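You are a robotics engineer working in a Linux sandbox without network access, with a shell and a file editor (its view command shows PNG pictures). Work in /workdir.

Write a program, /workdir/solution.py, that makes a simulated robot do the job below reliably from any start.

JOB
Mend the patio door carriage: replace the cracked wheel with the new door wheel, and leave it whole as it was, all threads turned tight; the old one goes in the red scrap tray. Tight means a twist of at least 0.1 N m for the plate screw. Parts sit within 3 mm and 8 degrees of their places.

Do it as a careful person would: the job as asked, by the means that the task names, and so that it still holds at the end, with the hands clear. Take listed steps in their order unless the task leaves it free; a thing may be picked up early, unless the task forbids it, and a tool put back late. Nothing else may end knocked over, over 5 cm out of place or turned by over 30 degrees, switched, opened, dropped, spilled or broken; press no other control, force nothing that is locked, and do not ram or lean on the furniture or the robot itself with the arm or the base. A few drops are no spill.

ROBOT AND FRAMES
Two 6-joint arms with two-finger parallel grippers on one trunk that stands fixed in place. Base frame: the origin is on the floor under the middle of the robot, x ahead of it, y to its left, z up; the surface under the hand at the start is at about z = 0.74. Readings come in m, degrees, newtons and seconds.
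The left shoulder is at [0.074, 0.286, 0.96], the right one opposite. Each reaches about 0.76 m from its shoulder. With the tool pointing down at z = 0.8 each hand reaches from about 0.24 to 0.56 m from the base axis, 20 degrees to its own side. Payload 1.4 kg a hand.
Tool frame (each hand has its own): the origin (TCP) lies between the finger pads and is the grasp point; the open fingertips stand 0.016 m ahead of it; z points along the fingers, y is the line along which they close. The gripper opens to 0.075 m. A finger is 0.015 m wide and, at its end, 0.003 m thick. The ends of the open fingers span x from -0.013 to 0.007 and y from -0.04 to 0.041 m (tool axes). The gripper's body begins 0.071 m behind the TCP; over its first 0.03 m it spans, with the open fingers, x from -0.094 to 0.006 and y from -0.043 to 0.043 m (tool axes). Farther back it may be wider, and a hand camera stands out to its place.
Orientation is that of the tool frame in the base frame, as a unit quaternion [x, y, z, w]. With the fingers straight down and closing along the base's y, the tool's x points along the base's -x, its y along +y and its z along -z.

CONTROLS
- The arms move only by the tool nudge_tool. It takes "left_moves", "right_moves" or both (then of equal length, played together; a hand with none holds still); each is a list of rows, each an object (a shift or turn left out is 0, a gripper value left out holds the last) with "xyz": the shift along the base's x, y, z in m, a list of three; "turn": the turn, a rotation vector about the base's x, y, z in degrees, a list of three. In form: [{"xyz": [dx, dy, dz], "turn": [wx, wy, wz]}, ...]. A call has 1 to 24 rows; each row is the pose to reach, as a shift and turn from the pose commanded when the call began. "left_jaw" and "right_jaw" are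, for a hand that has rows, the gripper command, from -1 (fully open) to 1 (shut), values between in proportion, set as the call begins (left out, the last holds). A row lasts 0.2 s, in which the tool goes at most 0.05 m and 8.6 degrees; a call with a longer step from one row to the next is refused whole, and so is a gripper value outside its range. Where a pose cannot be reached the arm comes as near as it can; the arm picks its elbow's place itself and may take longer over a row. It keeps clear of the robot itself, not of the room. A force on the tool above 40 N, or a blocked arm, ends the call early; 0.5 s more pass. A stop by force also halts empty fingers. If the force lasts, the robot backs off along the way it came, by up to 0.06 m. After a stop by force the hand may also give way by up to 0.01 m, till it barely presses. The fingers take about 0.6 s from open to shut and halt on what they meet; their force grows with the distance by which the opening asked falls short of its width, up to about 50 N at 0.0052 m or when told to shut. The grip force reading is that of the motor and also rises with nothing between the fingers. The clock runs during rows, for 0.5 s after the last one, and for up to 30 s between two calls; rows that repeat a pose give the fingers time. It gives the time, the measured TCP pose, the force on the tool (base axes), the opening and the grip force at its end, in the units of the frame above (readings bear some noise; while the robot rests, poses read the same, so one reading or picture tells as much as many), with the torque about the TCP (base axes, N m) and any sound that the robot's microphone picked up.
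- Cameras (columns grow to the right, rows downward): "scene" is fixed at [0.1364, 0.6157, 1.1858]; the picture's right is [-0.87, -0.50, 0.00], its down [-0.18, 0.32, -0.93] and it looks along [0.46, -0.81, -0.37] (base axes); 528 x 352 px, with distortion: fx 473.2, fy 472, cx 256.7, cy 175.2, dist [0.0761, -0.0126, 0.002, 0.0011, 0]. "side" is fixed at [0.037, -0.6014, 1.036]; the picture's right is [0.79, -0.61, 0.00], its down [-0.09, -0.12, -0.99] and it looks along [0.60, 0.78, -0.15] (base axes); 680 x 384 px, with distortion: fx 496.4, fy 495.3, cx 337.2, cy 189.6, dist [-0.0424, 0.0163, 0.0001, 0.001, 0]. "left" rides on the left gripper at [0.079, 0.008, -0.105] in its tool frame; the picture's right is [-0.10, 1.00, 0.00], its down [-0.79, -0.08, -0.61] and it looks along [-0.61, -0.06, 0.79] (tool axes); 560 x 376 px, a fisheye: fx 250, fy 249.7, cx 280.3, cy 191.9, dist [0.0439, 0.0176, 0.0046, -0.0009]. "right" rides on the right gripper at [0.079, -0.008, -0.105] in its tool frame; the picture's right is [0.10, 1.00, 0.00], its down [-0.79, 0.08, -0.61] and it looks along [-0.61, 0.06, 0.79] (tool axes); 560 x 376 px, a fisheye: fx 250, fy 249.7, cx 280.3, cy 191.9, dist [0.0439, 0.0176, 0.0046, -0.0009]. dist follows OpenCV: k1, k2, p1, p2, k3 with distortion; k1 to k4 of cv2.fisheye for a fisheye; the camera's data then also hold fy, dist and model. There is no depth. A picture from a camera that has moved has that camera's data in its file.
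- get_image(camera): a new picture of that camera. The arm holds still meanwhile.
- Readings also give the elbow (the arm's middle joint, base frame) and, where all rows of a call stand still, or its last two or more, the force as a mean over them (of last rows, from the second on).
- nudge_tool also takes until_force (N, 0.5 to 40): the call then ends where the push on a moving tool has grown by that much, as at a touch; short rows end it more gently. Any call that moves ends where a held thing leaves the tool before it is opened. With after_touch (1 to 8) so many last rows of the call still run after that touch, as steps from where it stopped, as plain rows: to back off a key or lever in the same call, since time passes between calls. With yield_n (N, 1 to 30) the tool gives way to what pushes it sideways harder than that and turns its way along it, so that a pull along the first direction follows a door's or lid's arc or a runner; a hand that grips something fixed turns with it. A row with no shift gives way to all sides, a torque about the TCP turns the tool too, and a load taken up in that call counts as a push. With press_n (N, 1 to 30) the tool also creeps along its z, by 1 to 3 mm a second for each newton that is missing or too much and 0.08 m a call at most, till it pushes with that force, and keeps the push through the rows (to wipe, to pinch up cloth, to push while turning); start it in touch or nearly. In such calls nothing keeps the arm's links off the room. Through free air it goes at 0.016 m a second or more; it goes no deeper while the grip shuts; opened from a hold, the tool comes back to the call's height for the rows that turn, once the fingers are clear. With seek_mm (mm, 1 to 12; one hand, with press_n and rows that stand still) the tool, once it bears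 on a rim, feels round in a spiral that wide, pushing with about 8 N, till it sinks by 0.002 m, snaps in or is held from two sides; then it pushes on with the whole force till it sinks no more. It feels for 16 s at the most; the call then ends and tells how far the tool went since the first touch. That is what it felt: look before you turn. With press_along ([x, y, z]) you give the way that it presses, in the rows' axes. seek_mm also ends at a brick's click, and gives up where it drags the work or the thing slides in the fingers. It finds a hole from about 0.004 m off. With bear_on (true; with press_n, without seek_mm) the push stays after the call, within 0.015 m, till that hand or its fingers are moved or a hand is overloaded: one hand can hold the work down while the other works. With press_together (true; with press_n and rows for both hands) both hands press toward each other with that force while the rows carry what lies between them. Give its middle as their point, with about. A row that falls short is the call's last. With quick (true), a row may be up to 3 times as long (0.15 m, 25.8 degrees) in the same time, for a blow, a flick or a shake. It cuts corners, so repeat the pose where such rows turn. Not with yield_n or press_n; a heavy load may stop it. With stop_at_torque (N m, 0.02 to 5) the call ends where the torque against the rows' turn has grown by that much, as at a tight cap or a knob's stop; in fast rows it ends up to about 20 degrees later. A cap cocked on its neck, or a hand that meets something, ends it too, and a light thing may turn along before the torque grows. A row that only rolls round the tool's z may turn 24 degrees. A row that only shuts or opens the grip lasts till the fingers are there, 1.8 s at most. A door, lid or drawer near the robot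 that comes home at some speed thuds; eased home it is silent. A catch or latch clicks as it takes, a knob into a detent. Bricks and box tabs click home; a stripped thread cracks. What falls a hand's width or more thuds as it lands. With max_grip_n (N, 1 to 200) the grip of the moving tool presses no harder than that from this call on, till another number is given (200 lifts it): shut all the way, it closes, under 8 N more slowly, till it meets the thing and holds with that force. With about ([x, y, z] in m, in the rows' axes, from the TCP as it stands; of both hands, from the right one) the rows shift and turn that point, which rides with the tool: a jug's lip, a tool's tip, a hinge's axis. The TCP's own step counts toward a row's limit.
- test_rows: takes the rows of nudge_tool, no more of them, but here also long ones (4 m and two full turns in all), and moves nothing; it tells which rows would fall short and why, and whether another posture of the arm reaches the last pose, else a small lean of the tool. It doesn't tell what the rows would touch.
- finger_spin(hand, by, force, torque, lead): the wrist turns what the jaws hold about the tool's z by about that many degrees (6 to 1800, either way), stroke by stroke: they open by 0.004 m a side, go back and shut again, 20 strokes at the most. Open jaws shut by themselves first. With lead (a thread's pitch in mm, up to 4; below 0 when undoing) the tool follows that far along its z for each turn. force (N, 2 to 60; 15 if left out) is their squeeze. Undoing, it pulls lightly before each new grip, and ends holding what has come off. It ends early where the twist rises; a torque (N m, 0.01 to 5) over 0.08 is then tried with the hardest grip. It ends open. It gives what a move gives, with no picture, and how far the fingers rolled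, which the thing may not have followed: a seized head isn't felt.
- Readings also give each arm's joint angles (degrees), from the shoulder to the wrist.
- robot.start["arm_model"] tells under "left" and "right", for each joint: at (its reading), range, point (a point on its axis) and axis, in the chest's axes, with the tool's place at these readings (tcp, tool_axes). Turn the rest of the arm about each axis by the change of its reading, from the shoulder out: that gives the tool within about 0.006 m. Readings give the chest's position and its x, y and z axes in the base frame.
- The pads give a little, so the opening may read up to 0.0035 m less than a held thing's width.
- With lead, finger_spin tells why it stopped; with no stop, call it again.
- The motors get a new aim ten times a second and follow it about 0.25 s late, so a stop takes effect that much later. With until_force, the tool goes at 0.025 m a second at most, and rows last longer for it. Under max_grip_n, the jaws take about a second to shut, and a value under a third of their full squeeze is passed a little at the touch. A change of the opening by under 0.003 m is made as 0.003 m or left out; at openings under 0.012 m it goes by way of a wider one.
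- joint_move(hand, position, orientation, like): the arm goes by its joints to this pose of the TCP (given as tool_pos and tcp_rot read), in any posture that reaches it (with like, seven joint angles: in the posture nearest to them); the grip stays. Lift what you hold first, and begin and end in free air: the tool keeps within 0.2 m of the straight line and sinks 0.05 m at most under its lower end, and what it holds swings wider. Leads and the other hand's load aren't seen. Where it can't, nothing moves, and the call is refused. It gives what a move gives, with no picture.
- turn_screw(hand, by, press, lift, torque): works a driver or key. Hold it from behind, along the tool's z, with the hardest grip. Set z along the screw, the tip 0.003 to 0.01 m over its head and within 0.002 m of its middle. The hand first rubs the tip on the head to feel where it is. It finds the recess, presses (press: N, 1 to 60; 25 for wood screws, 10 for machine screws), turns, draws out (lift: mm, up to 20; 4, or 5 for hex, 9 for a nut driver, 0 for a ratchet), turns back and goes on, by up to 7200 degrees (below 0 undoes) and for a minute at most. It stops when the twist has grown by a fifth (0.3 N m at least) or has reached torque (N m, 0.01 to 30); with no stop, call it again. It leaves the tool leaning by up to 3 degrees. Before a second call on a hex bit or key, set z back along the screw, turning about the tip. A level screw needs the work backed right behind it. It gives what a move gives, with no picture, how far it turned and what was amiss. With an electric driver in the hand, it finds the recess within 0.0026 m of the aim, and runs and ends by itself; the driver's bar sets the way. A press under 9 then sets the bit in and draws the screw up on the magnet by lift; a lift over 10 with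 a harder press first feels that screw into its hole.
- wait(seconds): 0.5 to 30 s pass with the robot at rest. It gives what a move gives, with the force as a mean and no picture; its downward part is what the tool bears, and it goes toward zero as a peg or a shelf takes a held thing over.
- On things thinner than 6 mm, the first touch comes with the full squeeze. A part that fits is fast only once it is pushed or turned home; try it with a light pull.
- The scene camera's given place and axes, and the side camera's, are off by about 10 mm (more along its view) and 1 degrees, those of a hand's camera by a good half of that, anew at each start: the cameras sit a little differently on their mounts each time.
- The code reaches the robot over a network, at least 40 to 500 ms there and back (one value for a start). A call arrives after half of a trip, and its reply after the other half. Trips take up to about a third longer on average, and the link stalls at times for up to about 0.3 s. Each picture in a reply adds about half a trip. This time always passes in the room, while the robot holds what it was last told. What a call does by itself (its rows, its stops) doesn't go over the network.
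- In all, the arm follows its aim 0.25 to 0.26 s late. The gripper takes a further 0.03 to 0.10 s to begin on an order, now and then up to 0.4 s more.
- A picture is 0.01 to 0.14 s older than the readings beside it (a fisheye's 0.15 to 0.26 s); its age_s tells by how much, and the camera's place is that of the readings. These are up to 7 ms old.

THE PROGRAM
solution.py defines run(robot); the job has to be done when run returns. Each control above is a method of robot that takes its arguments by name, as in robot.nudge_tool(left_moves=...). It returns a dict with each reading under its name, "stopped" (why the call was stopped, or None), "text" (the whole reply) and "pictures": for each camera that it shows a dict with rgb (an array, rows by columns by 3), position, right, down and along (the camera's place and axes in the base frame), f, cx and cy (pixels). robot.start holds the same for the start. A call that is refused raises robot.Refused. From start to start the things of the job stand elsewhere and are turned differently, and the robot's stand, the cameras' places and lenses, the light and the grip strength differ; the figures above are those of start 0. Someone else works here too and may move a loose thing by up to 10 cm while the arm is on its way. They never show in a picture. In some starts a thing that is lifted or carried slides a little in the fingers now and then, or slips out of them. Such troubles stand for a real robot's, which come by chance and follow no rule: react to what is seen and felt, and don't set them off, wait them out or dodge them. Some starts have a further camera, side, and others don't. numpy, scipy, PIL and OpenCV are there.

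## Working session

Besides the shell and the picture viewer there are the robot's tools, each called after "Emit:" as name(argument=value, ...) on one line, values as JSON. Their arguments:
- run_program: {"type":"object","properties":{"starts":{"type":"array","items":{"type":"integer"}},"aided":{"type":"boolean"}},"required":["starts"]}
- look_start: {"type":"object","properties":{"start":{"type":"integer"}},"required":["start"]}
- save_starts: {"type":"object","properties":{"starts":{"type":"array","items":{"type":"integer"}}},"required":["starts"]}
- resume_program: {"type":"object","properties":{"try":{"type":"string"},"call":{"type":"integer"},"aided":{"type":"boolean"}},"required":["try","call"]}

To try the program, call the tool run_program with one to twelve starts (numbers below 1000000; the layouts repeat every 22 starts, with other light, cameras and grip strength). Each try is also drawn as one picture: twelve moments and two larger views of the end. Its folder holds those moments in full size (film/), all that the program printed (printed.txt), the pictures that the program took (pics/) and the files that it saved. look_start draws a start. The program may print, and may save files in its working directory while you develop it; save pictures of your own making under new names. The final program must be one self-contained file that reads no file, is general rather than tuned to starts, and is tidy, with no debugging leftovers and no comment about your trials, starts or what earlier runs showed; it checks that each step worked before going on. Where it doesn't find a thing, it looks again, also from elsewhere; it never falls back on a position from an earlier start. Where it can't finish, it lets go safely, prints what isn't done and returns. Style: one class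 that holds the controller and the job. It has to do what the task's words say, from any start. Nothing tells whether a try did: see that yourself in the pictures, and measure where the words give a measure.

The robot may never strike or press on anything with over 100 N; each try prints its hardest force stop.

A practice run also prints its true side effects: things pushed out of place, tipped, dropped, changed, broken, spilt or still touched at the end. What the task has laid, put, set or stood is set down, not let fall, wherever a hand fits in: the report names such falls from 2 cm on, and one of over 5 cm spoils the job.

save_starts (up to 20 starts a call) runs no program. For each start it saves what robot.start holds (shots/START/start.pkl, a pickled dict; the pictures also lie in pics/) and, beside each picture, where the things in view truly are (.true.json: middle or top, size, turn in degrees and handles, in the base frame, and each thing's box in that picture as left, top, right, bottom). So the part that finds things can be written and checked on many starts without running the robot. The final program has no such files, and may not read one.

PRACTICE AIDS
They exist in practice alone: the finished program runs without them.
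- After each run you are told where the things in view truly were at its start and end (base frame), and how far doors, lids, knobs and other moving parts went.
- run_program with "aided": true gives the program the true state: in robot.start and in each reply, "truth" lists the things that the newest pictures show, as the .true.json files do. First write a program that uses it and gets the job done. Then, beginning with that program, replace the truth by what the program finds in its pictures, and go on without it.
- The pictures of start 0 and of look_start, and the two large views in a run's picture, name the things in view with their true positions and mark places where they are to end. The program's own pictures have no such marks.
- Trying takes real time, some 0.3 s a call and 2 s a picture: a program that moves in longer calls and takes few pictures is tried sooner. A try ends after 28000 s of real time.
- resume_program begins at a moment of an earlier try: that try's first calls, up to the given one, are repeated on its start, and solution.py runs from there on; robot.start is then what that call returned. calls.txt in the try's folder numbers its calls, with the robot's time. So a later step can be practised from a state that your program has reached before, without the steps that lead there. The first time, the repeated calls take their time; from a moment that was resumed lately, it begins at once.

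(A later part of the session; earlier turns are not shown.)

```bash
cd /workdir && ls -la . src tools exp runs && cat src/a_geom.py src/b_vision.py
```

```text
.:
total 80
drwxr-xr-x 11 agent agent  4096 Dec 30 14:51 .
drwxr-xr-x 22 root  root   4096 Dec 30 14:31 ..
drwxr-xr-x  2 agent agent  4096 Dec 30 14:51 __pycache__
drwxr-xr-x  2 agent agent  4096 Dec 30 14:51 exp
drwxr-xr-x  2 agent agent  4096 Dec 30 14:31 pics
drwxr-xr-x  7 agent agent  4096 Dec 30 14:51 runs
drwxr-xr-x 42 agent agent  4096 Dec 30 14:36 shots
-rw-r--r--  1 agent agent 33158 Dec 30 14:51 solution.py
drwxr-xr-x  2 agent agent  4096 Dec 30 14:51 src
drwxr-xr-x  3 agent agent  4096 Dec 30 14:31 start0
drwxr-xr-x  2 agent agent  4096 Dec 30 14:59 tools
drwxr-xr-x  2 agent agent  4096 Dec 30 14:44 view

exp:
total 12
drwxr-xr-x  2 agent agent 4096 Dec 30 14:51 .
drwxr-xr-x 11 agent agent 4096 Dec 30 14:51 ..
-rw-r--r--  1 agent agent 1141 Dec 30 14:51 e1.py

runs:
total 28
drwxr-xr-x  7 agent agent 4096 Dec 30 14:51 .
drwxr-xr-x 11 agent agent 4096 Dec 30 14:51 ..
drwxr-xr-x  4 agent agent 4096 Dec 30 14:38 003_start0
drwxr-xr-x  4 agent agent 4096 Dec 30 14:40 004_start0
drwxr-xr-x  4 agent agent 4096 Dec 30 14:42 005_start0
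drwxr-xr-x  4 agent agent 4096 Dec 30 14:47 006_start0
drwxr-xr-x  4 agent agent 4096 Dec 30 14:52 007_start8

src:
total 48
drwxr-xr-x  2 agent agent  4096 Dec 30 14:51 .
drwxr-xr-x 11 agent agent  4096 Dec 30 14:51 ..
-rw-r--r--  1 agent agent  1795 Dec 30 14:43 a_geom.py
-rw-r--r--  1 agent agent 13160 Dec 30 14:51 b_vision.py
-rw-r--r--  1 agent agent  2026 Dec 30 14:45 c_arm.py
-rw-r--r--  1 agent agent  3446 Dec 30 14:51 d_shapes.py
-rw-r--r--  1 agent agent 11127 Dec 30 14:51 e_control.py

tools:
total 76
drwxr-xr-x  2 agent agent 4096 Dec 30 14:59 .
drwxr-xr-x 11 agent agent 4096 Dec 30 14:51 ..
-rw-r--r--  1 agent agent 1994 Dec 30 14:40 base.py
-rwxr-xr-x  1 agent agent  150 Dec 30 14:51 build.sh
-rw-r--r--  1 agent agent  661 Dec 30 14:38 crop.py
-rw-r--r--  1 agent agent  498 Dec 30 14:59 debug_tail.py
-rw-r--r--  1 agent agent 3452 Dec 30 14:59 dev.py
-rw-r--r--  1 agent agent  866 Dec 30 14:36 mont.py
-rw-r--r--  1 agent agent 1327 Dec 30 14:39 probe_head.py
-rw-r--r--  1 agent agent  964 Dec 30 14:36 summ.py
-rw-r--r--  1 agent agent 1869 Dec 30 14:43 t1.py
-rw-r--r--  1 agent agent 1481 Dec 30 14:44 t2.py
-rw-r--r--  1 agent agent 1750 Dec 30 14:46 t3.py
-rw-r--r--  1 agent agent  758 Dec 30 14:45 t4.py
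-rw-r--r--  1 agent agent 2557 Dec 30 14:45 t5.py
-rw-r--r--  1 agent agent 2163 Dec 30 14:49 t6.py
-rw-r--r--  1 agent agent 3193 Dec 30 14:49 t7.py
-rw-r--r--  1 agent agent 2592 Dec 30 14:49 t8.py
-rw-r--r--  1 agent agent  785 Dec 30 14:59 t9.py
"""Mends the patio door carriage: swaps the cracked wheel for the new one."""
import cv2
import numpy as np
from scipy.optimize import least_squares
from scipy.spatial import ConvexHull
from scipy.spatial.transform import Rotation

MM = 0.001
DEG = np.pi / 180
UP = np.array([0.0, 0.0, 1.0])


# ---------------------------------------------------------------- poses (4 x 4 matrices)

def pose(xyz=(0, 0, 0), rotvec=(0, 0, 0)):
    out = np.eye(4)
    out[:3, :3] = cv2.Rodrigues(np.array(rotvec, float))[0]
    out[:3, 3] = xyz
    return out


def inv(a):
    out = np.eye(4)
    out[:3, :3] = a[:3, :3].T
    out[:3, 3] = -a[:3, :3].T @ a[:3, 3]
    return out


def apply(a, points):
    return np.asarray(points, float) @ a[:3, :3].T + a[:3, 3]


def twist(step, pivot):
    """The motion that turns by step[3:] about the pivot and shifts by step[:3]."""
    out = pose(rotvec=step[3:6])
    out[:3, 3] = pivot - out[:3, :3] @ pivot + step[:3]
    return out


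def gap(to, start):
    """Shift and rotation vector from one pose to another."""
    turn = Rotation.from_matrix(to[:3, :3] @ start[:3, :3].T).as_rotvec()
    return np.concatenate([to[:3, 3] - start[:3, 3], turn])


def moved(a, step):
    return twist(np.asarray(step, float), a[:3, 3]) @ a


def raised(a, height):
    return pose((0, 0, height)) @ a


def heading(a):
    return np.arctan2(a[1, 0] - a[0, 1], a[0, 0] + a[1, 1])


def standing(xyz, yaw=0.0):
    return pose(xyz, (0, 0, yaw))


def hand_pose(xyz, yaw=0.0, pitch=0.0):
    """Fingers down, tipped forward by pitch, and turned about the vertical by yaw."""
    return standing(xyz, yaw) @ pose(rotvec=(0, np.pi - pitch, 0))


def unit(v):
    return v / (np.linalg.norm(v, axis=-1, keepdims=True) + 1e-12)


def norm(v):
    return np.linalg.norm(v, axis=-1)


# ---------------------------------------------------------------- shapes
# A shape is a list of pieces. A piece may have: "planes", a convex solid that hides what is behind it;
# "edges", points with tangents; "side", the wall of an upright cylinder, whose outline depends on the view.

def solid(corners):
    return {"planes": np.unique(ConvexHull(corners).equations.round(7), axis=0), "corners": np.array(corners)}


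def line(a, b, step=4 * MM, trim=1 * MM):
    a, b = np.array(a, float), np.array(b, float)
    length = norm(b - a)
    count = max(1, int(round(length / step)))
    along = (trim + (np.arange(count) + 0.5) / count * (length - 2 * trim))[:, None]
    return {"edges": np.hstack([a + along * unit(b - a), np.tile(unit(b - a), (count, 1))])}


def circle(x, y, z, radius, count=24):
    angle = (np.arange(count) + 0.5) * 2 * np.pi / count
    c, s, o = np.cos(angle), np.sin(angle), np.zeros(count)
    return {"edges": np.stack([x + radius * c, y + radius * s, z + o, -s, c, o], 1)}


def outline(corners, **spacing):
    return [line(a, b, **spacing) for a, b in zip(corners, list(corners[1:]) + [corners[0]])]


def rectangle(x0, x1, y0, y1, z):
    return [(x0, y0, z), (x1, y0, z), (x1, y1, z), (x0, y1, z)]


def box(x0, x1, y0, y1, z0, z1, edges="tbs", **spacing):
    """A box with the edges of its (t)op, (b)ottom and (s)ides."""
    low, high = rectangle(x0, x1, y0, y1, z0), rectangle(x0, x1, y0, y1, z1)
    out = [solid(low + high)]
    out += outline(high, **spacing) if "t" in edges else []
    out += outline(low, **spacing) if "b" in edges else []
    out += [line(a, b, **spacing) for a, b in zip(low, high)] if "s" in edges else []
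    return out


def disc(x, y, z0, z1, radius, edges="tbs", count=24, step=3 * MM):
    """An upright cylinder with the edges of its (t)op, (b)ottom and (s)ide."""
    out = [solid(np.vstack([circle(x, y, z, radius, 16)["edges"][:, :3] for z in (z0, z1)]))]
    out += [circle(x, y, z, radius, count) for z, key in ((z1, "t"), (z0, "b")) if key in edges]
    if "s" in edges:
        out.append({"side": (x, y, radius, line((0, 0, z0), (0, 0, z1), step, 0)["edges"][:, 2])})
    return out


def placed(shape, at):
    """The shape as it stands at an upright pose."""
    out = []
    for piece in shape:
        if "corners" in piece:
            out.append(solid(apply(at, piece["corners"])))
        elif "edges" in piece:
            out.append({"edges": np.hstack([apply(at, piece["edges"][:, :3]), piece["edges"][:, 3:] @ at[:3, :3].T])})
        else:
            x, y, radius, heights = piece["side"]
            x, y, z = apply(at, (x, y, 0))
            out.append({"side": (x, y, radius, heights + z)})
    return out


def edge_points(shape, eye):
    """Points and tangents of a shape's edges for an eye in the shape's frame."""
    rows = [piece["edges"] for piece in shape if "edges" in piece]
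    for x, y, radius, heights in (piece["side"] for piece in shape if "side" in piece):
        facing = np.arctan2(eye[1] - y, eye[0] - x)
        half = np.arccos(min(1.0, radius / (np.hypot(eye[0] - x, eye[1] - y) + 1e-9)))
        for angle in (facing - half, facing + half):
            rows.append([(x + radius * np.cos(angle), y + radius * np.sin(angle), z, 0, 0, 1) for z in heights])
    return np.vstack(rows)


def hidden(eye, points, shape, at, margin=-0.25 * MM):
    """Which points the shape's solids, grown by the margin, hide from the eye."""
    back = inv(at)
    eye, points = apply(back, eye), apply(back, points)
    out = np.zeros(len(points), bool)
    for planes in (piece["planes"] for piece in shape if "planes" in piece):
        outside = planes[:, :3] @ eye + planes[:, 3] - margin
        rate = (points - eye) @ planes[:, :3].T
        cross = -outside / np.where(np.abs(rate) < 1e-12, 1e-12, rate)
        enter = np.where(rate < 0, cross, 0).max(1).clip(0)
        leave = np.where(rate >= 0, cross, 1).min(1).clip(None, 1)
        out |= enter < leave
    return out


# ---------------------------------------------------------------- pictures
# A view is a picture's dict with "pose", the camera's best known pose, and "screens", what may block the view.

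def make_view(picture):
    view = dict(picture)
    axes = np.array([picture["right"], picture["down"], picture["along"]]).T
    view["read"] = pose(picture["position"], Rotation.from_matrix(axes).as_rotvec())
    view["pose"] = view["read"].copy()
    view["screens"] = []
    view["image"] = cv2.GaussianBlur(np.asarray(picture["rgb"], np.float32), (0, 0), 0.6)
    return view


def project(view, points):
    p = apply(inv(view["pose"]), points)
    k = view.get("dist", np.zeros(5))
    if view.get("model") == "fisheye":
        radius = np.hypot(p[..., 0], p[..., 1]) + 1e-12
        angle = np.arctan2(radius, p[..., 2])
        a2 = angle ** 2
        scale = angle * (1 + a2 * (k[0] + a2 * (k[1] + a2 * (k[2] + a2 * k[3])))) / radius
        x, y = p[..., 0] * scale, p[..., 1] * scale
        off = angle > 1.15
    else:
        a, b = p[..., 0] / p[..., 2], p[..., 1] / p[..., 2]
        r2 = a * a + b * b
        scale = 1 + r2 * (k[0] + r2 * (k[1] + r2 * k[4]))
        x = a * scale + 2 * k[2] * a * b + k[3] * (r2 + 2 * a * a)
        y = b * scale + k[2] * (r2 + 2 * b * b) + 2 * k[3] * a * b
        off = (p[..., 2] <= 0) | (r2 > 1.2)
    pixels = np.stack([view["f"] * x + view["cx"], view.get("fy", view["f"]) * y + view["cy"]], -1)
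    pixels[off] = -1000
    return pixels


def in_frame(view, pixels, border=3):
    rows, columns = view["image"].shape[:2]
    return ((pixels > border) & (pixels < (columns - 1 - border, rows - 1 - border))).all(-1)


def in_sight(view, points):
    flat = np.reshape(points, (-1, 3))
    seen = in_frame(view, project(view, flat))
    for shape, at, margin in view["screens"]:
        seen[seen] = ~hidden(view["pose"][:3, 3], flat[seen], shape, at, margin)
    return seen.reshape(np.shape(points)[:-1])


def sample(image, pixels):
    flat = np.asarray(pixels, np.float32).reshape(-1, 2)
    padded = np.zeros((-(-len(flat) // 512) * 512 or 512, 2), np.float32)
    padded[:len(flat)] = flat
    out = cv2.remap(image, padded.reshape(-1, 512, 2), None, cv2.INTER_LINEAR, borderMode=cv2.BORDER_REPLICATE)
    return out.reshape(len(padded), -1)[:len(flat)].reshape(np.shape(pixels)[:-1] + image.shape[2:])


def visible_edges(view, shape, at):
    """The shape's edge points that the view should show, in the shape's frame, with their normals in the picture."""
    eye = view["pose"][:3, 3]
    edges = edge_points(shape, apply(inv(at), eye))
    points = apply(at, edges[:, :3])
    keep = in_sight(view, points)
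    keep[keep] = ~hidden(eye, points[keep], shape, at)
    edges, points = edges[keep], points[keep]
    tangents = unit(project(view, points + 1e-5 * edges[:, 3:] @ at[:3, :3].T) - project(view, points))
    return edges[:, :3], tangents[:, ::-1] * (1, -1)


def edge_strength(view, pixels, normals, reach):
    """Colour change per pixel across each edge point, at half-pixel offsets along its normal."""
    offsets = np.arange(-np.ceil(2 * reach) - 2, np.ceil(2 * reach) + 3) / 2
    across = pixels[:, None] + offsets[None, :, None] * normals[:, None]
    along = (normals[:, ::-1] * (1, -1))[:, None]
    colours = sum(sample(view["image"], across + k * along) for k in (-1, 0, 1)) / 3
    return offsets[1:-1], norm(colours[:, 2:] - colours[:, :-2])


def find_edges(view, pixels, normals, reach):
    """For each edge point the offset of the likeliest edge along its normal, and that edge's weight."""
    offsets, strength = edge_strength(view, pixels, normals, reach)
    before, here, after = strength[:, :-2], strength[:, 1:-1], strength[:, 2:]
    peaks = (here >= before) & (here > after) & (here > 4)
    merit = peaks * np.sqrt(here.clip(0, 60)) * np.exp(-1.5 * (offsets[1:-1] / reach) ** 2)
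    index = (np.arange(len(pixels)), merit.argmax(1))
    bend = np.minimum(before[index] - 2 * here[index] + after[index], -1e-6)
    offset = offsets[1:-1][index[1]] + (0.25 * (before[index] - after[index]) / bend).clip(-0.25, 0.25)
    return offset, peaks[index] * ((here[index] - 4) / 14).clip(0, 1)


def spread(shift, turn):
    """Covariance of a twist from its standard deviations in mm and degrees (one value or three each)."""
    return np.diag(np.concatenate([np.ones(3) * shift * MM, np.ones(3) * turn * DEG]) ** 2)


def fit(views, shape, guess, doubt, pivot=None, start=None, reaches=(5, 3.5, 2.5, 2, 1.5, 1.5)):
    """Lays the shape's edges on those in the views. doubt is the covariance of the guess, as a twist about the pivot.

    Returns the pose "at", its covariance "doubt", the "share" of the edges that was found and their "count".
    """
    pivot = guess[:3, 3] if pivot is None else pivot
    prior = np.linalg.inv(doubt)
    step = np.zeros(6) if start is None else np.array(start, float)
    nudges = 1e-5 * np.eye(6)
    result = {"at": guess, "doubt": doubt, "share": 0.0, "count": 0.0, "step": np.zeros(6), "surprise": 0.0}
    for reach in reaches:
        at = twist(step, pivot) @ guess
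        nudged = np.array([twist(step + nudge, pivot) @ guess for nudge in nudges])
        slopes, offsets, weights = [np.zeros((0, 6))], [[]], [[]]
        for view in views:
            local, normals = visible_edges(view, shape, at)
            if len(local):
                pixels = project(view, apply(at, local))
                shifted = project(view, local @ nudged[:, :3, :3].transpose(0, 2, 1) + nudged[:, None, :3, 3])
                slopes.append((((shifted - pixels) * normals).sum(-1) / 1e-5).T.clip(-1e5, 1e5))
                offset, weight = find_edges(view, pixels, normals, reach)
                offsets.append(offset)
                weights.append(weight)
        slopes, offsets, weights = np.vstack(slopes), np.concatenate(offsets), np.concatenate(weights)
        if len(offsets) < 6:
            return result
        change = np.zeros(6)
        for width in (reach, reach * 0.6, reach * 0.4, reach * 0.4):
            trust = weights / (1 + ((offsets - slopes @ change) / width) ** 2) ** 2
            information = slopes.T @ (slopes * trust[:, None]) + prior
            change = np.linalg.solve(information, slopes.T @ (trust * offsets) - prior @ step)
        step = step + change
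        count = float((weights * np.exp(-0.5 * ((offsets - slopes @ change) / 0.6) ** 2)).sum())
        result = {"at": twist(step, pivot) @ guess, "doubt": np.linalg.inv(information), "step": step,
                  "share": count / len(offsets), "count": count, "surprise": float(step @ prior @ step)}
    return result


def search(views, shape, guess, doubt, pivot=None, draws=1500, tries=4):
    """Like fit, but first looks through all the poses that the doubt allows for good places to start from."""
    pivot = guess[:3, 3] if pivot is None else pivot
    root = np.linalg.cholesky(doubt)
    rng = np.random.default_rng(0)
    seen = [(view,) + visible_edges(view, shape, guess) for view in views]
    seen = [(view, local[::len(local) // 150 + 1], normals[::len(local) // 150 + 1])
            for view, local, normals in seen if len(local)]

    def merit(draw, blur):
        steps = draw @ root.T
        turns = Rotation.from_rotvec(steps[:, 3:]).as_matrix().transpose(0, 2, 1)
        total = -0.004 * (draw ** 2).sum(1)
        for view, local, normals in seen:
            pixels = project(view, (apply(guess, local) - pivot) @ turns + pivot + steps[:, None, :3])
            total += sample_edge_map(view, blur, pixels, normals).mean(1) / len(seen)
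        return total

    crowd = rng.normal(size=(draws, 6))
    crowd[0] = 0
    leaders = crowd[np.argsort(-merit(crowd, 3.0))[:12]]
    for blur, stride in ((3.0, 0.4), (3.0, 0.25), (2.0, 0.2), (2.0, 0.12), (1.0, 0.1), (1.0, 0.05)):
        crowd = leaders[:, None] + stride * rng.normal(size=(len(leaders), 50, 6)) * (np.arange(50) > 0)[:, None]
        merits = merit(crowd.reshape(-1, 6), blur).reshape(len(leaders), -1)
        leaders = crowd[np.arange(len(leaders)), merits.argmax(1)][np.argsort(-merits.max(1))]
    fits = [fit(views, shape, guess, doubt, pivot, root @ draw) for draw in leaders[:tries]]
    return max(fits, key=lambda found: found["share"] - 0.002 * found["surprise"])


def sample_edge_map(view, blur, pixels, normals):
    """How much edge of the right direction lies near each pixel."""
    maps = view.setdefault("edge maps", {})
    if blur not in maps:
        dx, dy = (cv2.Sobel(view["image"], cv2.CV_32F, k, 1 - k) / 8 for k in (1, 0))
        xx, yy, xy = (dx * dx).sum(-1), (dy * dy).sum(-1), (dx * dy).sum(-1)
        size = np.sqrt(xx + yy) + 1e-6
        weight = ((size - 3) / 12).clip(0, 1) / size ** 2
        layers = np.dstack([(xx + yy) * weight, (xx - yy) * weight, 2 * xy * weight]).astype(np.float32)
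        maps[blur] = cv2.GaussianBlur(layers, (0, 0), blur) * (1 + blur) / 2
    nx, ny = normals[:, 0], normals[:, 1]
    layers = sample(maps[blur], pixels)
    aligned = layers[..., 1] * (nx * nx - ny * ny) + layers[..., 2] * 2 * nx * ny
    return np.minimum(0.8 * aligned + 0.2 * layers[..., 0], 0.7) * in_frame(view, pixels)
```

```bash
cd /workdir && cat src/c_arm.py src/d_shapes.py src/e_control.py tools/debug_tail.py tools/build.sh exp/e1.py
```

```text
# ---------------------------------------------------------------- arms

def make_arm(start, hand):
    """The chain of an arm's six joints, in the base frame, from the robot's own description."""
    model = start["arm_model"][hand]
    chest = pose(start["chest position"])
    chest[:3, :3] = np.array(start["chest axes"]).T
    used = [k for k, axis in enumerate(model["axis"]) if any(axis)]
    tool = pose(model["tcp"], Rotation.from_matrix(np.array(model["tool_axes"]).T).as_rotvec())
    return {"points": apply(chest, model["point"])[used], "axes": unit(np.array(model["axis"])[used] @ chest[:3, :3].T),
            "home": np.radians(model["at"])[used], "range": np.radians(model["range"])[used], "tool": chest @ tool}


def forward(arm, angles):
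    """The tool's pose at these joint angles, its Jacobian, and a point on each joint's axis."""
    carry, axes, points = np.eye(4), [], []
    for point, axis, turn in zip(arm["points"], arm["axes"], angles - arm["home"]):
        axes.append(carry[:3, :3] @ axis)
        points.append(apply(carry, point))
        carry = carry @ twist(np.concatenate([np.zeros(3), axis * turn]), point)
    tool, axes, points = carry @ arm["tool"], np.array(axes), np.array(points)
    return tool, np.hstack([np.cross(axes, tool[:3, 3] - points), axes]).T, points


def solve(arm, goal):
    """Joint angles for a tool pose, and the least room in degrees that a joint has left (below 0: out of reach)."""
    angles = arm["home"].copy()
    low, high = arm["range"].T.copy()
    low[2] = max(low[2], 16 * DEG)
    for _ in range(40):
        tool, jacobian, _ = forward(arm, angles)
        error = gap(goal, tool)
        if norm(error) < 1e-6:
            break
        change = np.linalg.solve(jacobian.T @ jacobian + 1e-6 * np.eye(6), jacobian.T @ error)
        angles = (angles + change * min(1.0, 0.5 / np.abs(change).max())).clip(low, high)
    room = np.minimum(angles - low, high - angles) * (1, 1, 0.5, 1, 1, 1)
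    return angles, room.min() / DEG - norm(error) / MM


# ---------------------------------------------------------------- the things, measured in m
# The carriage's frame lies on the bench under the plate's middle, with y along the plate and the wheels toward -x.

BENCH = 0.74
PINS = [np.array([-0.006, y, 0.045]) for y in (-0.04, 0.04)]
SCREWS = [np.array([0.0, y, 0.045]) for y in (-0.094, 0.094)]

STAND = box(-0.04401, 0.04201, -0.1279, 0.1279, 0, 0.0069) + box(-0.0319, 0.0295, -0.1141, 0.1141, 0.0069, 0.0137)
STAND += [piece for x in (-0.0371, 0.035) for y in (-0.1211, 0.1211)
          for piece in disc(x, y, 0.0069, 0.009, 0.0025, "t", 8)]
BODY = [piece for y0, y1 in ((-0.1052, -0.0831), (0.0831, 0.1052))
        for piece in box(-0.0231, 0.0231, y0, y1, 0.0137, 0.0385, "bs")]
PLATE = box(-0.0231, 0.0231, -0.1052, 0.1052, 0.0385, 0.045, "tb") + box(-0.0056, 0.0056, -0.0245, 0.0245, 0.045, 0.0565, "tb")
PLATE += [circle(*pin, 0.0063) for pin in PINS]
STRIP = box(-0.0153, 0.0153, -0.0401, 0.0401, 0, 0.0128)
STRIP += [piece for y in (-0.022, 0.022)
          for piece in outline(rectangle(-0.0035, 0.0035, y - 0.0035, y + 0.0035, 0.0128), step=2 * MM, trim=0.5 * MM)]
BLOCK = box(-0.035, 0.035, -0.0525, 0.0525, 0, 0.07) + [circle(0, 0, 0.07, 0.0054, 14)]
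TRAY = box(-0.048, 0.048, -0.06, 0.06, 0, 0.028)


def driver_shape(bar=None):
    """The driver, with its tip at the origin and the bar's red end toward -x; bar is the bar's shift along x."""
    corners = [disc(x, y, 0.118, 0.215, 0.006, "s", step=5 * MM) for x in (-0.015, 0.015) for y in (-0.015, 0.015)]
    out = [corner[1] for corner in corners] + [solid(np.vstack([corner[0]["corners"] for corner in corners]))]
    for side in (-1, 1):
        out += [line((side * 0.0195, -0.012, z), (side * 0.0195, 0.012, z)) for z in (0.1135, 0.2193)]
        out += [line((-0.012, side * 0.0195, z), (0.012, side * 0.0195, z)) for z in (0.1135, 0.2193)]
        out += outline([(x, side * 0.0213, z) for x, z, _ in rectangle(-0.013, 0.013, 0.1263, 0.1903, 0)])
    out += disc(0, 0, 0.095, 0.1135, 0.0143, "s") + disc(0, 0, 0.012, 0.086, 0.0033, "s")
    if bar is not None:
        out += box(bar - 0.0252, bar + 0.0252, -0.004, 0.004, 0.0985, 0.1066, step=3 * MM, trim=0.5 * MM)
    return out


def finger_outline(width):
    """The edges of both fingers that their own camera sees, in the tool's frame."""
    back = np.array([(5.25, 3.3, 15), (5.3, 4.6, 8), (5.5, 6.45, -4), (5.65, 9.45, -16), (5.8, 15.35, -30),
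                     (6.0, 20.2, -42), (6.1, 24.9, -54)]) * MM
    face = np.array([(-3.3, 0, 15.5), (-12.8, 0.33, 8), (-22.8, 0.52, -4), (-33.1, 1.35, -15)]) * MM
    tip = np.array([(5.25, 0.4, 16), (5.25, 2.6, 16)]) * MM
    out = []
    for side in (-1, 1):
        for chain, step in ((back, 2 * MM), (face, 3 * MM), (tip, 0.4 * MM)):
            chain = (chain + (0, width / 2, 0)) * (1, side, 1)
            out += [line(a, b, step, 0) for a, b in zip(chain, chain[1:])]
    return out


def gripper_solids(width):
    """The gripper's fingers and body, in the tool's frame."""
    sections = np.array([(-4, 3.4, 16), (-14, 4.6, 8), (-34, 9.5, -16), (-66, 25, -54), (-80, 26, -71)]) * MM
    out = []
    for side in (-1, 1):
        for pair in zip(sections, sections[1:]):
            out.append(solid([(x, side * (width / 2 + y), z) for far, thick, z in pair
                              for x in (far, 0.006) for y in (0, thick)]))
    return out + box(-0.094, 0.007, -0.05, 0.05, -0.2, -0.06, "")


# ---------------------------------------------------------------- the controller and the job

HANDS = ("left", "right")
OPEN = 0.075
# What is learnt about each arm: joint zeros, shift and turn of its foot, sag per joint, the camera's seat
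# on the gripper, and a passing rest that fades as the arm moves on.
ZEROS, FOOT, SAG, SEAT, REST = slice(0, 6), slice(6, 12), slice(12, 16), slice(16, 22), slice(22, 28)
REST_DOUBT = spread(0.8, 0.2)
FIRST_DOUBT = np.diag(np.concatenate([
    (np.array([1.2, 1.2, 1.2, 2.5, 2.5, 3.5]) * DEG) ** 2, np.diag(spread(12, (0.8, 0.8, 1.5))),
    (np.array([0.12, 0.15, 0.5, 0.5]) * DEG) ** 2, np.diag(spread(5, 0.4)), np.diag(REST_DOUBT)]))


class Unfinished(Exception):
    """A step could not be done."""


class CarriageMender:
    def __init__(self, robot):
        self.robot = robot
        self.state = dict(robot.start)
        self.arms = {hand: make_arm(robot.start, hand) for hand in HANDS}
        self.aim = {hand: self.reading(hand) for hand in HANDS}
        self.mount = {hand: inv(self.arms[hand]["tool"]) @ make_view(robot.start["pictures"][hand])["read"]
                      for hand in HANDS}
        self.learnt = {hand: np.zeros(len(FIRST_DOUBT)) for hand in HANDS}
        self.doubt = {hand: FIRST_DOUBT.copy() for hand in HANDS}
        self.last_angles = {hand: self.arms[hand]["home"] for hand in HANDS}
        self.load = {hand: 0.0 for hand in HANDS}
        self.things = {}

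    # ------------------------------------------------------------ where the hands truly are

    def reading(self, hand):
        return pose(self.state[hand + "_tool_pos"], Rotation.from_quat(self.state[hand + "_tcp_rot"]).as_rotvec())

    def width(self, hand):
        return self.state[hand + "_width"]

    def true_tool(self, hand, angles, learnt=None):
        """The tool's true pose at these joint readings."""
        learnt = self.learnt[hand] if learnt is None else learnt
        arm = self.arms[hand]
        tool, jacobian, points = forward(arm, angles)
        weights = ((2, points[1:3].mean(0), 1.4), (3, points[2:4].mean(0), 1.0), (4, points[3], 0.4),
                   (6, apply(tool, (-0.04, 0, -0.12)), 1.0), (6, tool[:3, 3], self.load[hand]))
        torques = np.zeros(6)
        for count, centre, mass in weights:
            lever = centre - points[:count]
            torques[:count] += 9.8 * mass * (lever[:, 0] * jacobian[4, :count] - lever[:, 1] * jacobian[3, :count])
        bent = angles + learnt[ZEROS]
        bent[1:5] += learnt[SAG] * (torques[1:5] - (9, 4.5, 0, 0))
        return moved(twist(learnt[FOOT], arm["points"][0]) @ forward(arm, bent)[0], learnt[REST])

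    def seat(self, hand, learnt=None):
        """The camera's true pose in the tool's frame."""
        return moved(self.mount[hand], (self.learnt[hand] if learnt is None else learnt)[SEAT])

    def tool(self, hand):
        return self.true_tool(hand, solve(self.arms[hand], self.reading(hand))[0])

    def reading_for(self, hand, goal):
        """What the arm has to read so that the tool truly stands at the goal, with its joint angles and their room."""
        wanted = goal
        for _ in range(4):
            angles, room = solve(self.arms[hand], wanted)
            wanted = moved(forward(self.arms[hand], angles)[0], gap(goal, self.true_tool(hand, angles)))
        return (wanted,) + solve(self.arms[hand], wanted)

    def room(self, hand, goal):
        return self.reading_for(hand, goal)[2]

    def learn(self, hand, slopes, expected, found):
        """Takes a fit of a twist that depends on what is learnt into that knowledge."""
        gain = self.doubt[hand] @ slopes.T @ np.linalg.inv(expected)
        self.learnt[hand] = self.learnt[hand] + gain @ found["step"]
        self.doubt[hand] = self.doubt[hand] - gain @ (expected - found["doubt"]) @ gain.T

    def snap(self, hand):
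        """A view from the hand's camera at rest, posed by what is learnt so far."""
        for _ in range(3):
            view = make_view(self.robot.get_image(camera=hand)["pictures"][hand])
            read = view["read"] @ inv(self.mount[hand])
            if norm(gap(read, self.reading(hand))[:3]) < 1.5 * MM:
                break
            self.pause(0.5)
        view["hand"], view["angles"] = hand, solve(self.arms[hand], self.reading(hand))[0]
        keep = np.exp(-norm(view["angles"] - self.last_angles[hand]) / (40 * DEG) - 0.05)
        fade = np.ones(len(FIRST_DOUBT))
        fade[REST] = keep
        self.learnt[hand] = self.learnt[hand] * fade
        self.doubt[hand] = self.doubt[hand] * np.outer(fade, fade)
        self.doubt[hand][REST, REST] += (1 - keep ** 2) * REST_DOUBT
        self.last_angles[hand] = view["angles"]
        self.pose_view(view)
        return view

    def pose_view(self, view, but=()):
        """Sets the view's pose, and lets the grippers and all known things but the named ones screen it."""
        hand = view["hand"]
        view["tool"] = self.true_tool(hand, view["angles"])
        view["pose"] = view["tool"] @ self.seat(hand)
        view["screens"] = [(gripper_solids(self.width(h)), self.tool(h), (1.5 if h == hand else 6) * MM) for h in HANDS]
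        view["screens"] += [(thing["shape"], self.where(name), thing.get("margin", 0.0))
                            for name, thing in self.things.items() if name not in but]

    def where(self, name):
        thing = self.things[name]
        return self.tool(thing["hand"]) @ thing["at"] if thing.get("hand") else thing["at"]

    def view_slopes(self, view):
        """How the camera's pose, as a twist about the tool, depends on what is learnt."""
        hand, slopes = view["hand"], []
        for nudge in 1e-6 * np.eye(len(FIRST_DOUBT)):
            learnt = self.learnt[hand] + nudge
            camera = self.true_tool(hand, view["angles"], learnt) @ self.seat(hand, learnt)
            slopes.append(gap(camera @ inv(view["pose"]) @ view["tool"], view["tool"]) / 1e-6)
        return np.array(slopes).T

    def sight(self, view, names, least=0.42):
        """Corrects the view, and what is learnt about its arm, by things whose places are known."""
        hand = view["hand"]
        self.pose_view(view, names)
        anchor = self.where(names[0])
        shape = [piece for name in names for piece in placed(self.things[name]["shape"], inv(anchor) @ self.where(name))]
        slopes = -self.view_slopes(view)
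        expected = slopes @ self.doubt[hand] @ slopes.T
        pivot = view["tool"][:3, 3]
        found = fit([view], shape, anchor, expected, pivot, reaches=(3, 2.5, 2, 1.5, 1.5))
        if found["share"] < 0.6 or np.trace(expected[3:, 3:]) > (0.8 * DEG) ** 2:
            found = max(found, search([view], shape, anchor, expected * 2, pivot), key=lambda f: f["share"])
        good = found["share"] > least and found["count"] > 40
        log("sight", hand, names, round(found["share"], 2), int(found["count"]), fmt(found["step"]), round(found["surprise"], 1))
        if good:
            if found["surprise"] > 25:
                self.doubt[hand][REST, REST] += np.outer(found["step"], found["step"]) + REST_DOUBT
                expected = slopes @ self.doubt[hand] @ slopes.T
            found = fit([view], shape, anchor, expected / 3, pivot, found["step"], reaches=(1.5, 1.5))
            self.learn(hand, slopes, expected, {"step": found["step"], "doubt": found["doubt"] * 3})
        self.pose_view(view)
        return good

    def find_seat(self, view):
        """Learns how the camera sits on its gripper from the outline of the fingers."""
        hand = view["hand"]
        own = dict(view, pose=self.seat(hand), screens=[])
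        slopes = -np.eye(len(FIRST_DOUBT))[SEAT]
        expected = slopes @ self.doubt[hand] @ slopes.T
        found = search([own], finger_outline(self.width(hand)), np.eye(4), expected, own["pose"][:3, 3], 4000, 8)
        log("seat", hand, round(found["share"], 2), fmt(found["step"]))
        if found["share"] > 0.55:
            self.learn(hand, slopes, expected, found)
        return found["share"] > 0.55

    # ------------------------------------------------------------ moving

    def pause(self, seconds):
        self.state.update(self.robot.wait(seconds=seconds))

    def play(self, hand, poses, **options):
        """Sends readings to be reached, one a row. Returns why the arm stopped early, or None."""
        while poses:
            batch, poses = poses[:24], poses[24:]
            steps = [gap(each, self.aim[hand]) for each in batch]
            rows = [{"xyz": step[:3].tolist(), "turn": np.degrees(step[3:]).tolist()} for step in steps]
            reply = self.robot.nudge_tool(**{hand + "_moves": rows}, **options)
            self.state.update(reply)
            self.aim[hand] = batch[-1]
            off = gap(self.reading(hand), self.aim[hand])
            log("   play", hand, len(rows), fmt(off), reply[hand + "_wrist_force"], reply[hand + "_width"], reply["stopped"] or "", options or "")
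            if reply["stopped"] or norm(off[:3]) > 20 * MM or norm(off[3:]) > 4 * DEG:
                self.aim[hand] = self.reading(hand)
                return reply["stopped"] or "fell short"
        return None

    def rows_along(self, start, corners, stride):
        """Rows from a pose through the corners, which start and end gently."""
        rows = []
        for corner in corners:
            step = gap(corner, start)
            count = int(np.ceil(1.3 * max(norm(step[:3]) / stride, norm(step[3:]) / (6 * DEG), 1e-6)))
            for part in np.arange(1, count + 1) / count:
                rows.append(moved(start, step * (part - 0.3 * np.sin(2 * np.pi * part) / (2 * np.pi))))
            start = corner
        return rows

    def wiggle(self, hand, goal, size):
        """Rows that shake every joint less and less, so that friction leaves none of them off its aim."""
        angles = solve(self.arms[hand], goal)[0]
        middle = forward(self.arms[hand], angles)[0]
        swing = size * WIGGLE * DEG
        return [moved(goal, gap(forward(self.arms[hand], angles + swing * part * (-1) ** k)[0], middle))
                for k, part in enumerate(np.linspace(1, 0, WIGGLES))]

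    def move(self, hand, *goals, settle=0.0, stride=0.035, **options):
        """Takes the tool along straight lines through true poses. settle: how widely to wiggle at the end."""
        corners = [self.reading_for(hand, goal)[0] for goal in goals]
        rows = self.rows_along(self.aim[hand], corners, stride)
        rows += self.wiggle(hand, corners[-1], settle) if settle else []
        stopped = self.play(hand, rows + rows[-1:], **options)
        if settle and not stopped:
            self.aim[hand] = moved(self.aim[hand], 0.7 * gap(self.reading(hand), self.aim[hand]))
        return stopped

    def grip(self, hand, width, force=200):
        """Sets the jaws to an opening, or with 0 shuts them with this force. Returns the opening."""
        rows = [self.aim[hand]] * (4 if width else 7)
        self.play(hand, rows, max_grip_n=force, **{hand + "_jaw": float(1 - 2 * width / OPEN)})
        return self.width(hand)


import pickle
WIGGLE=np.array([0.6,0.7,-1.0,1.2,1.2,1.5]); WIGGLES=7
np.set_printoptions(precision=4,suppress=True,linewidth=200)
def fmt(g): return np.round(np.r_[g[:3]/MM,g[3:]/DEG],1)
_log=open('log.txt','w')
def log(*a): print(*a,file=_log,flush=True)
def truth(o,name,near=None):
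    ts=[t for t in o['truth'] if t['name']==name or (name=='bar' and t['name'].startswith('way'))]
    if near is not None: ts.sort(key=lambda t:norm(np.array(t['centre'])-near))
    return ts[0] if ts else None
#!/bin/bash
# usage: build.sh experiment.py
cd /workdir; cat src/[a-y]_*.py tools/debug_tail.py "$1" > solution.py; python3 -m py_compile solution.py
def run(robot):
    global WIGGLE,WIGGLES
    m=CarriageMender(robot)
    for h in HANDS:
        v=make_view(robot.start['pictures'][h]); v['hand']=h; m.find_seat(v)
    c=truth(robot.start,'carriage body')['centre']; C=standing((c[0],c[1],BENCH))
    m.things['carriage']={'shape':STAND+BODY+PLATE,'at':C}
    m.things['strip']={'shape':STRIP,'at':C@pose((.0953,-.06,0))}
    m.move('left',hand_pose((.3,.25,1.0)))
    rng=np.random.default_rng(1); res={}
    base=WIGGLE.copy()
    for i in range(20):
        g=hand_pose(apply(C,(-.04+rng.uniform(-.04,.03),rng.uniform(-.08,.04),rng.uniform(.1,.18))),rng.uniform(-20,50)*DEG,rng.uniform(0,25)*DEG)
        size,WIGGLES=[(1,9),(0.5,9),(1,6),(0.5,5)][i%4]
        if m.room('right',g)<3: continue
        before=m.reading_for('right',g)[0]
        m.move('right',g,settle=size); 
        res.setdefault((size,WIGGLES),[]).append(fmt(gap(m.reading('right'),before)))
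        m.aim['right']=before
        v=m.snap('right'); m.sight(v,['carriage','strip'])
    for k in res: print(k); print(np.array(res[k]))
    x=m.learnt['right']; print(x[ZEROS]/DEG,fmt(x[FOOT]),x[SAG]/DEG,fmt(x[SEAT]))
```

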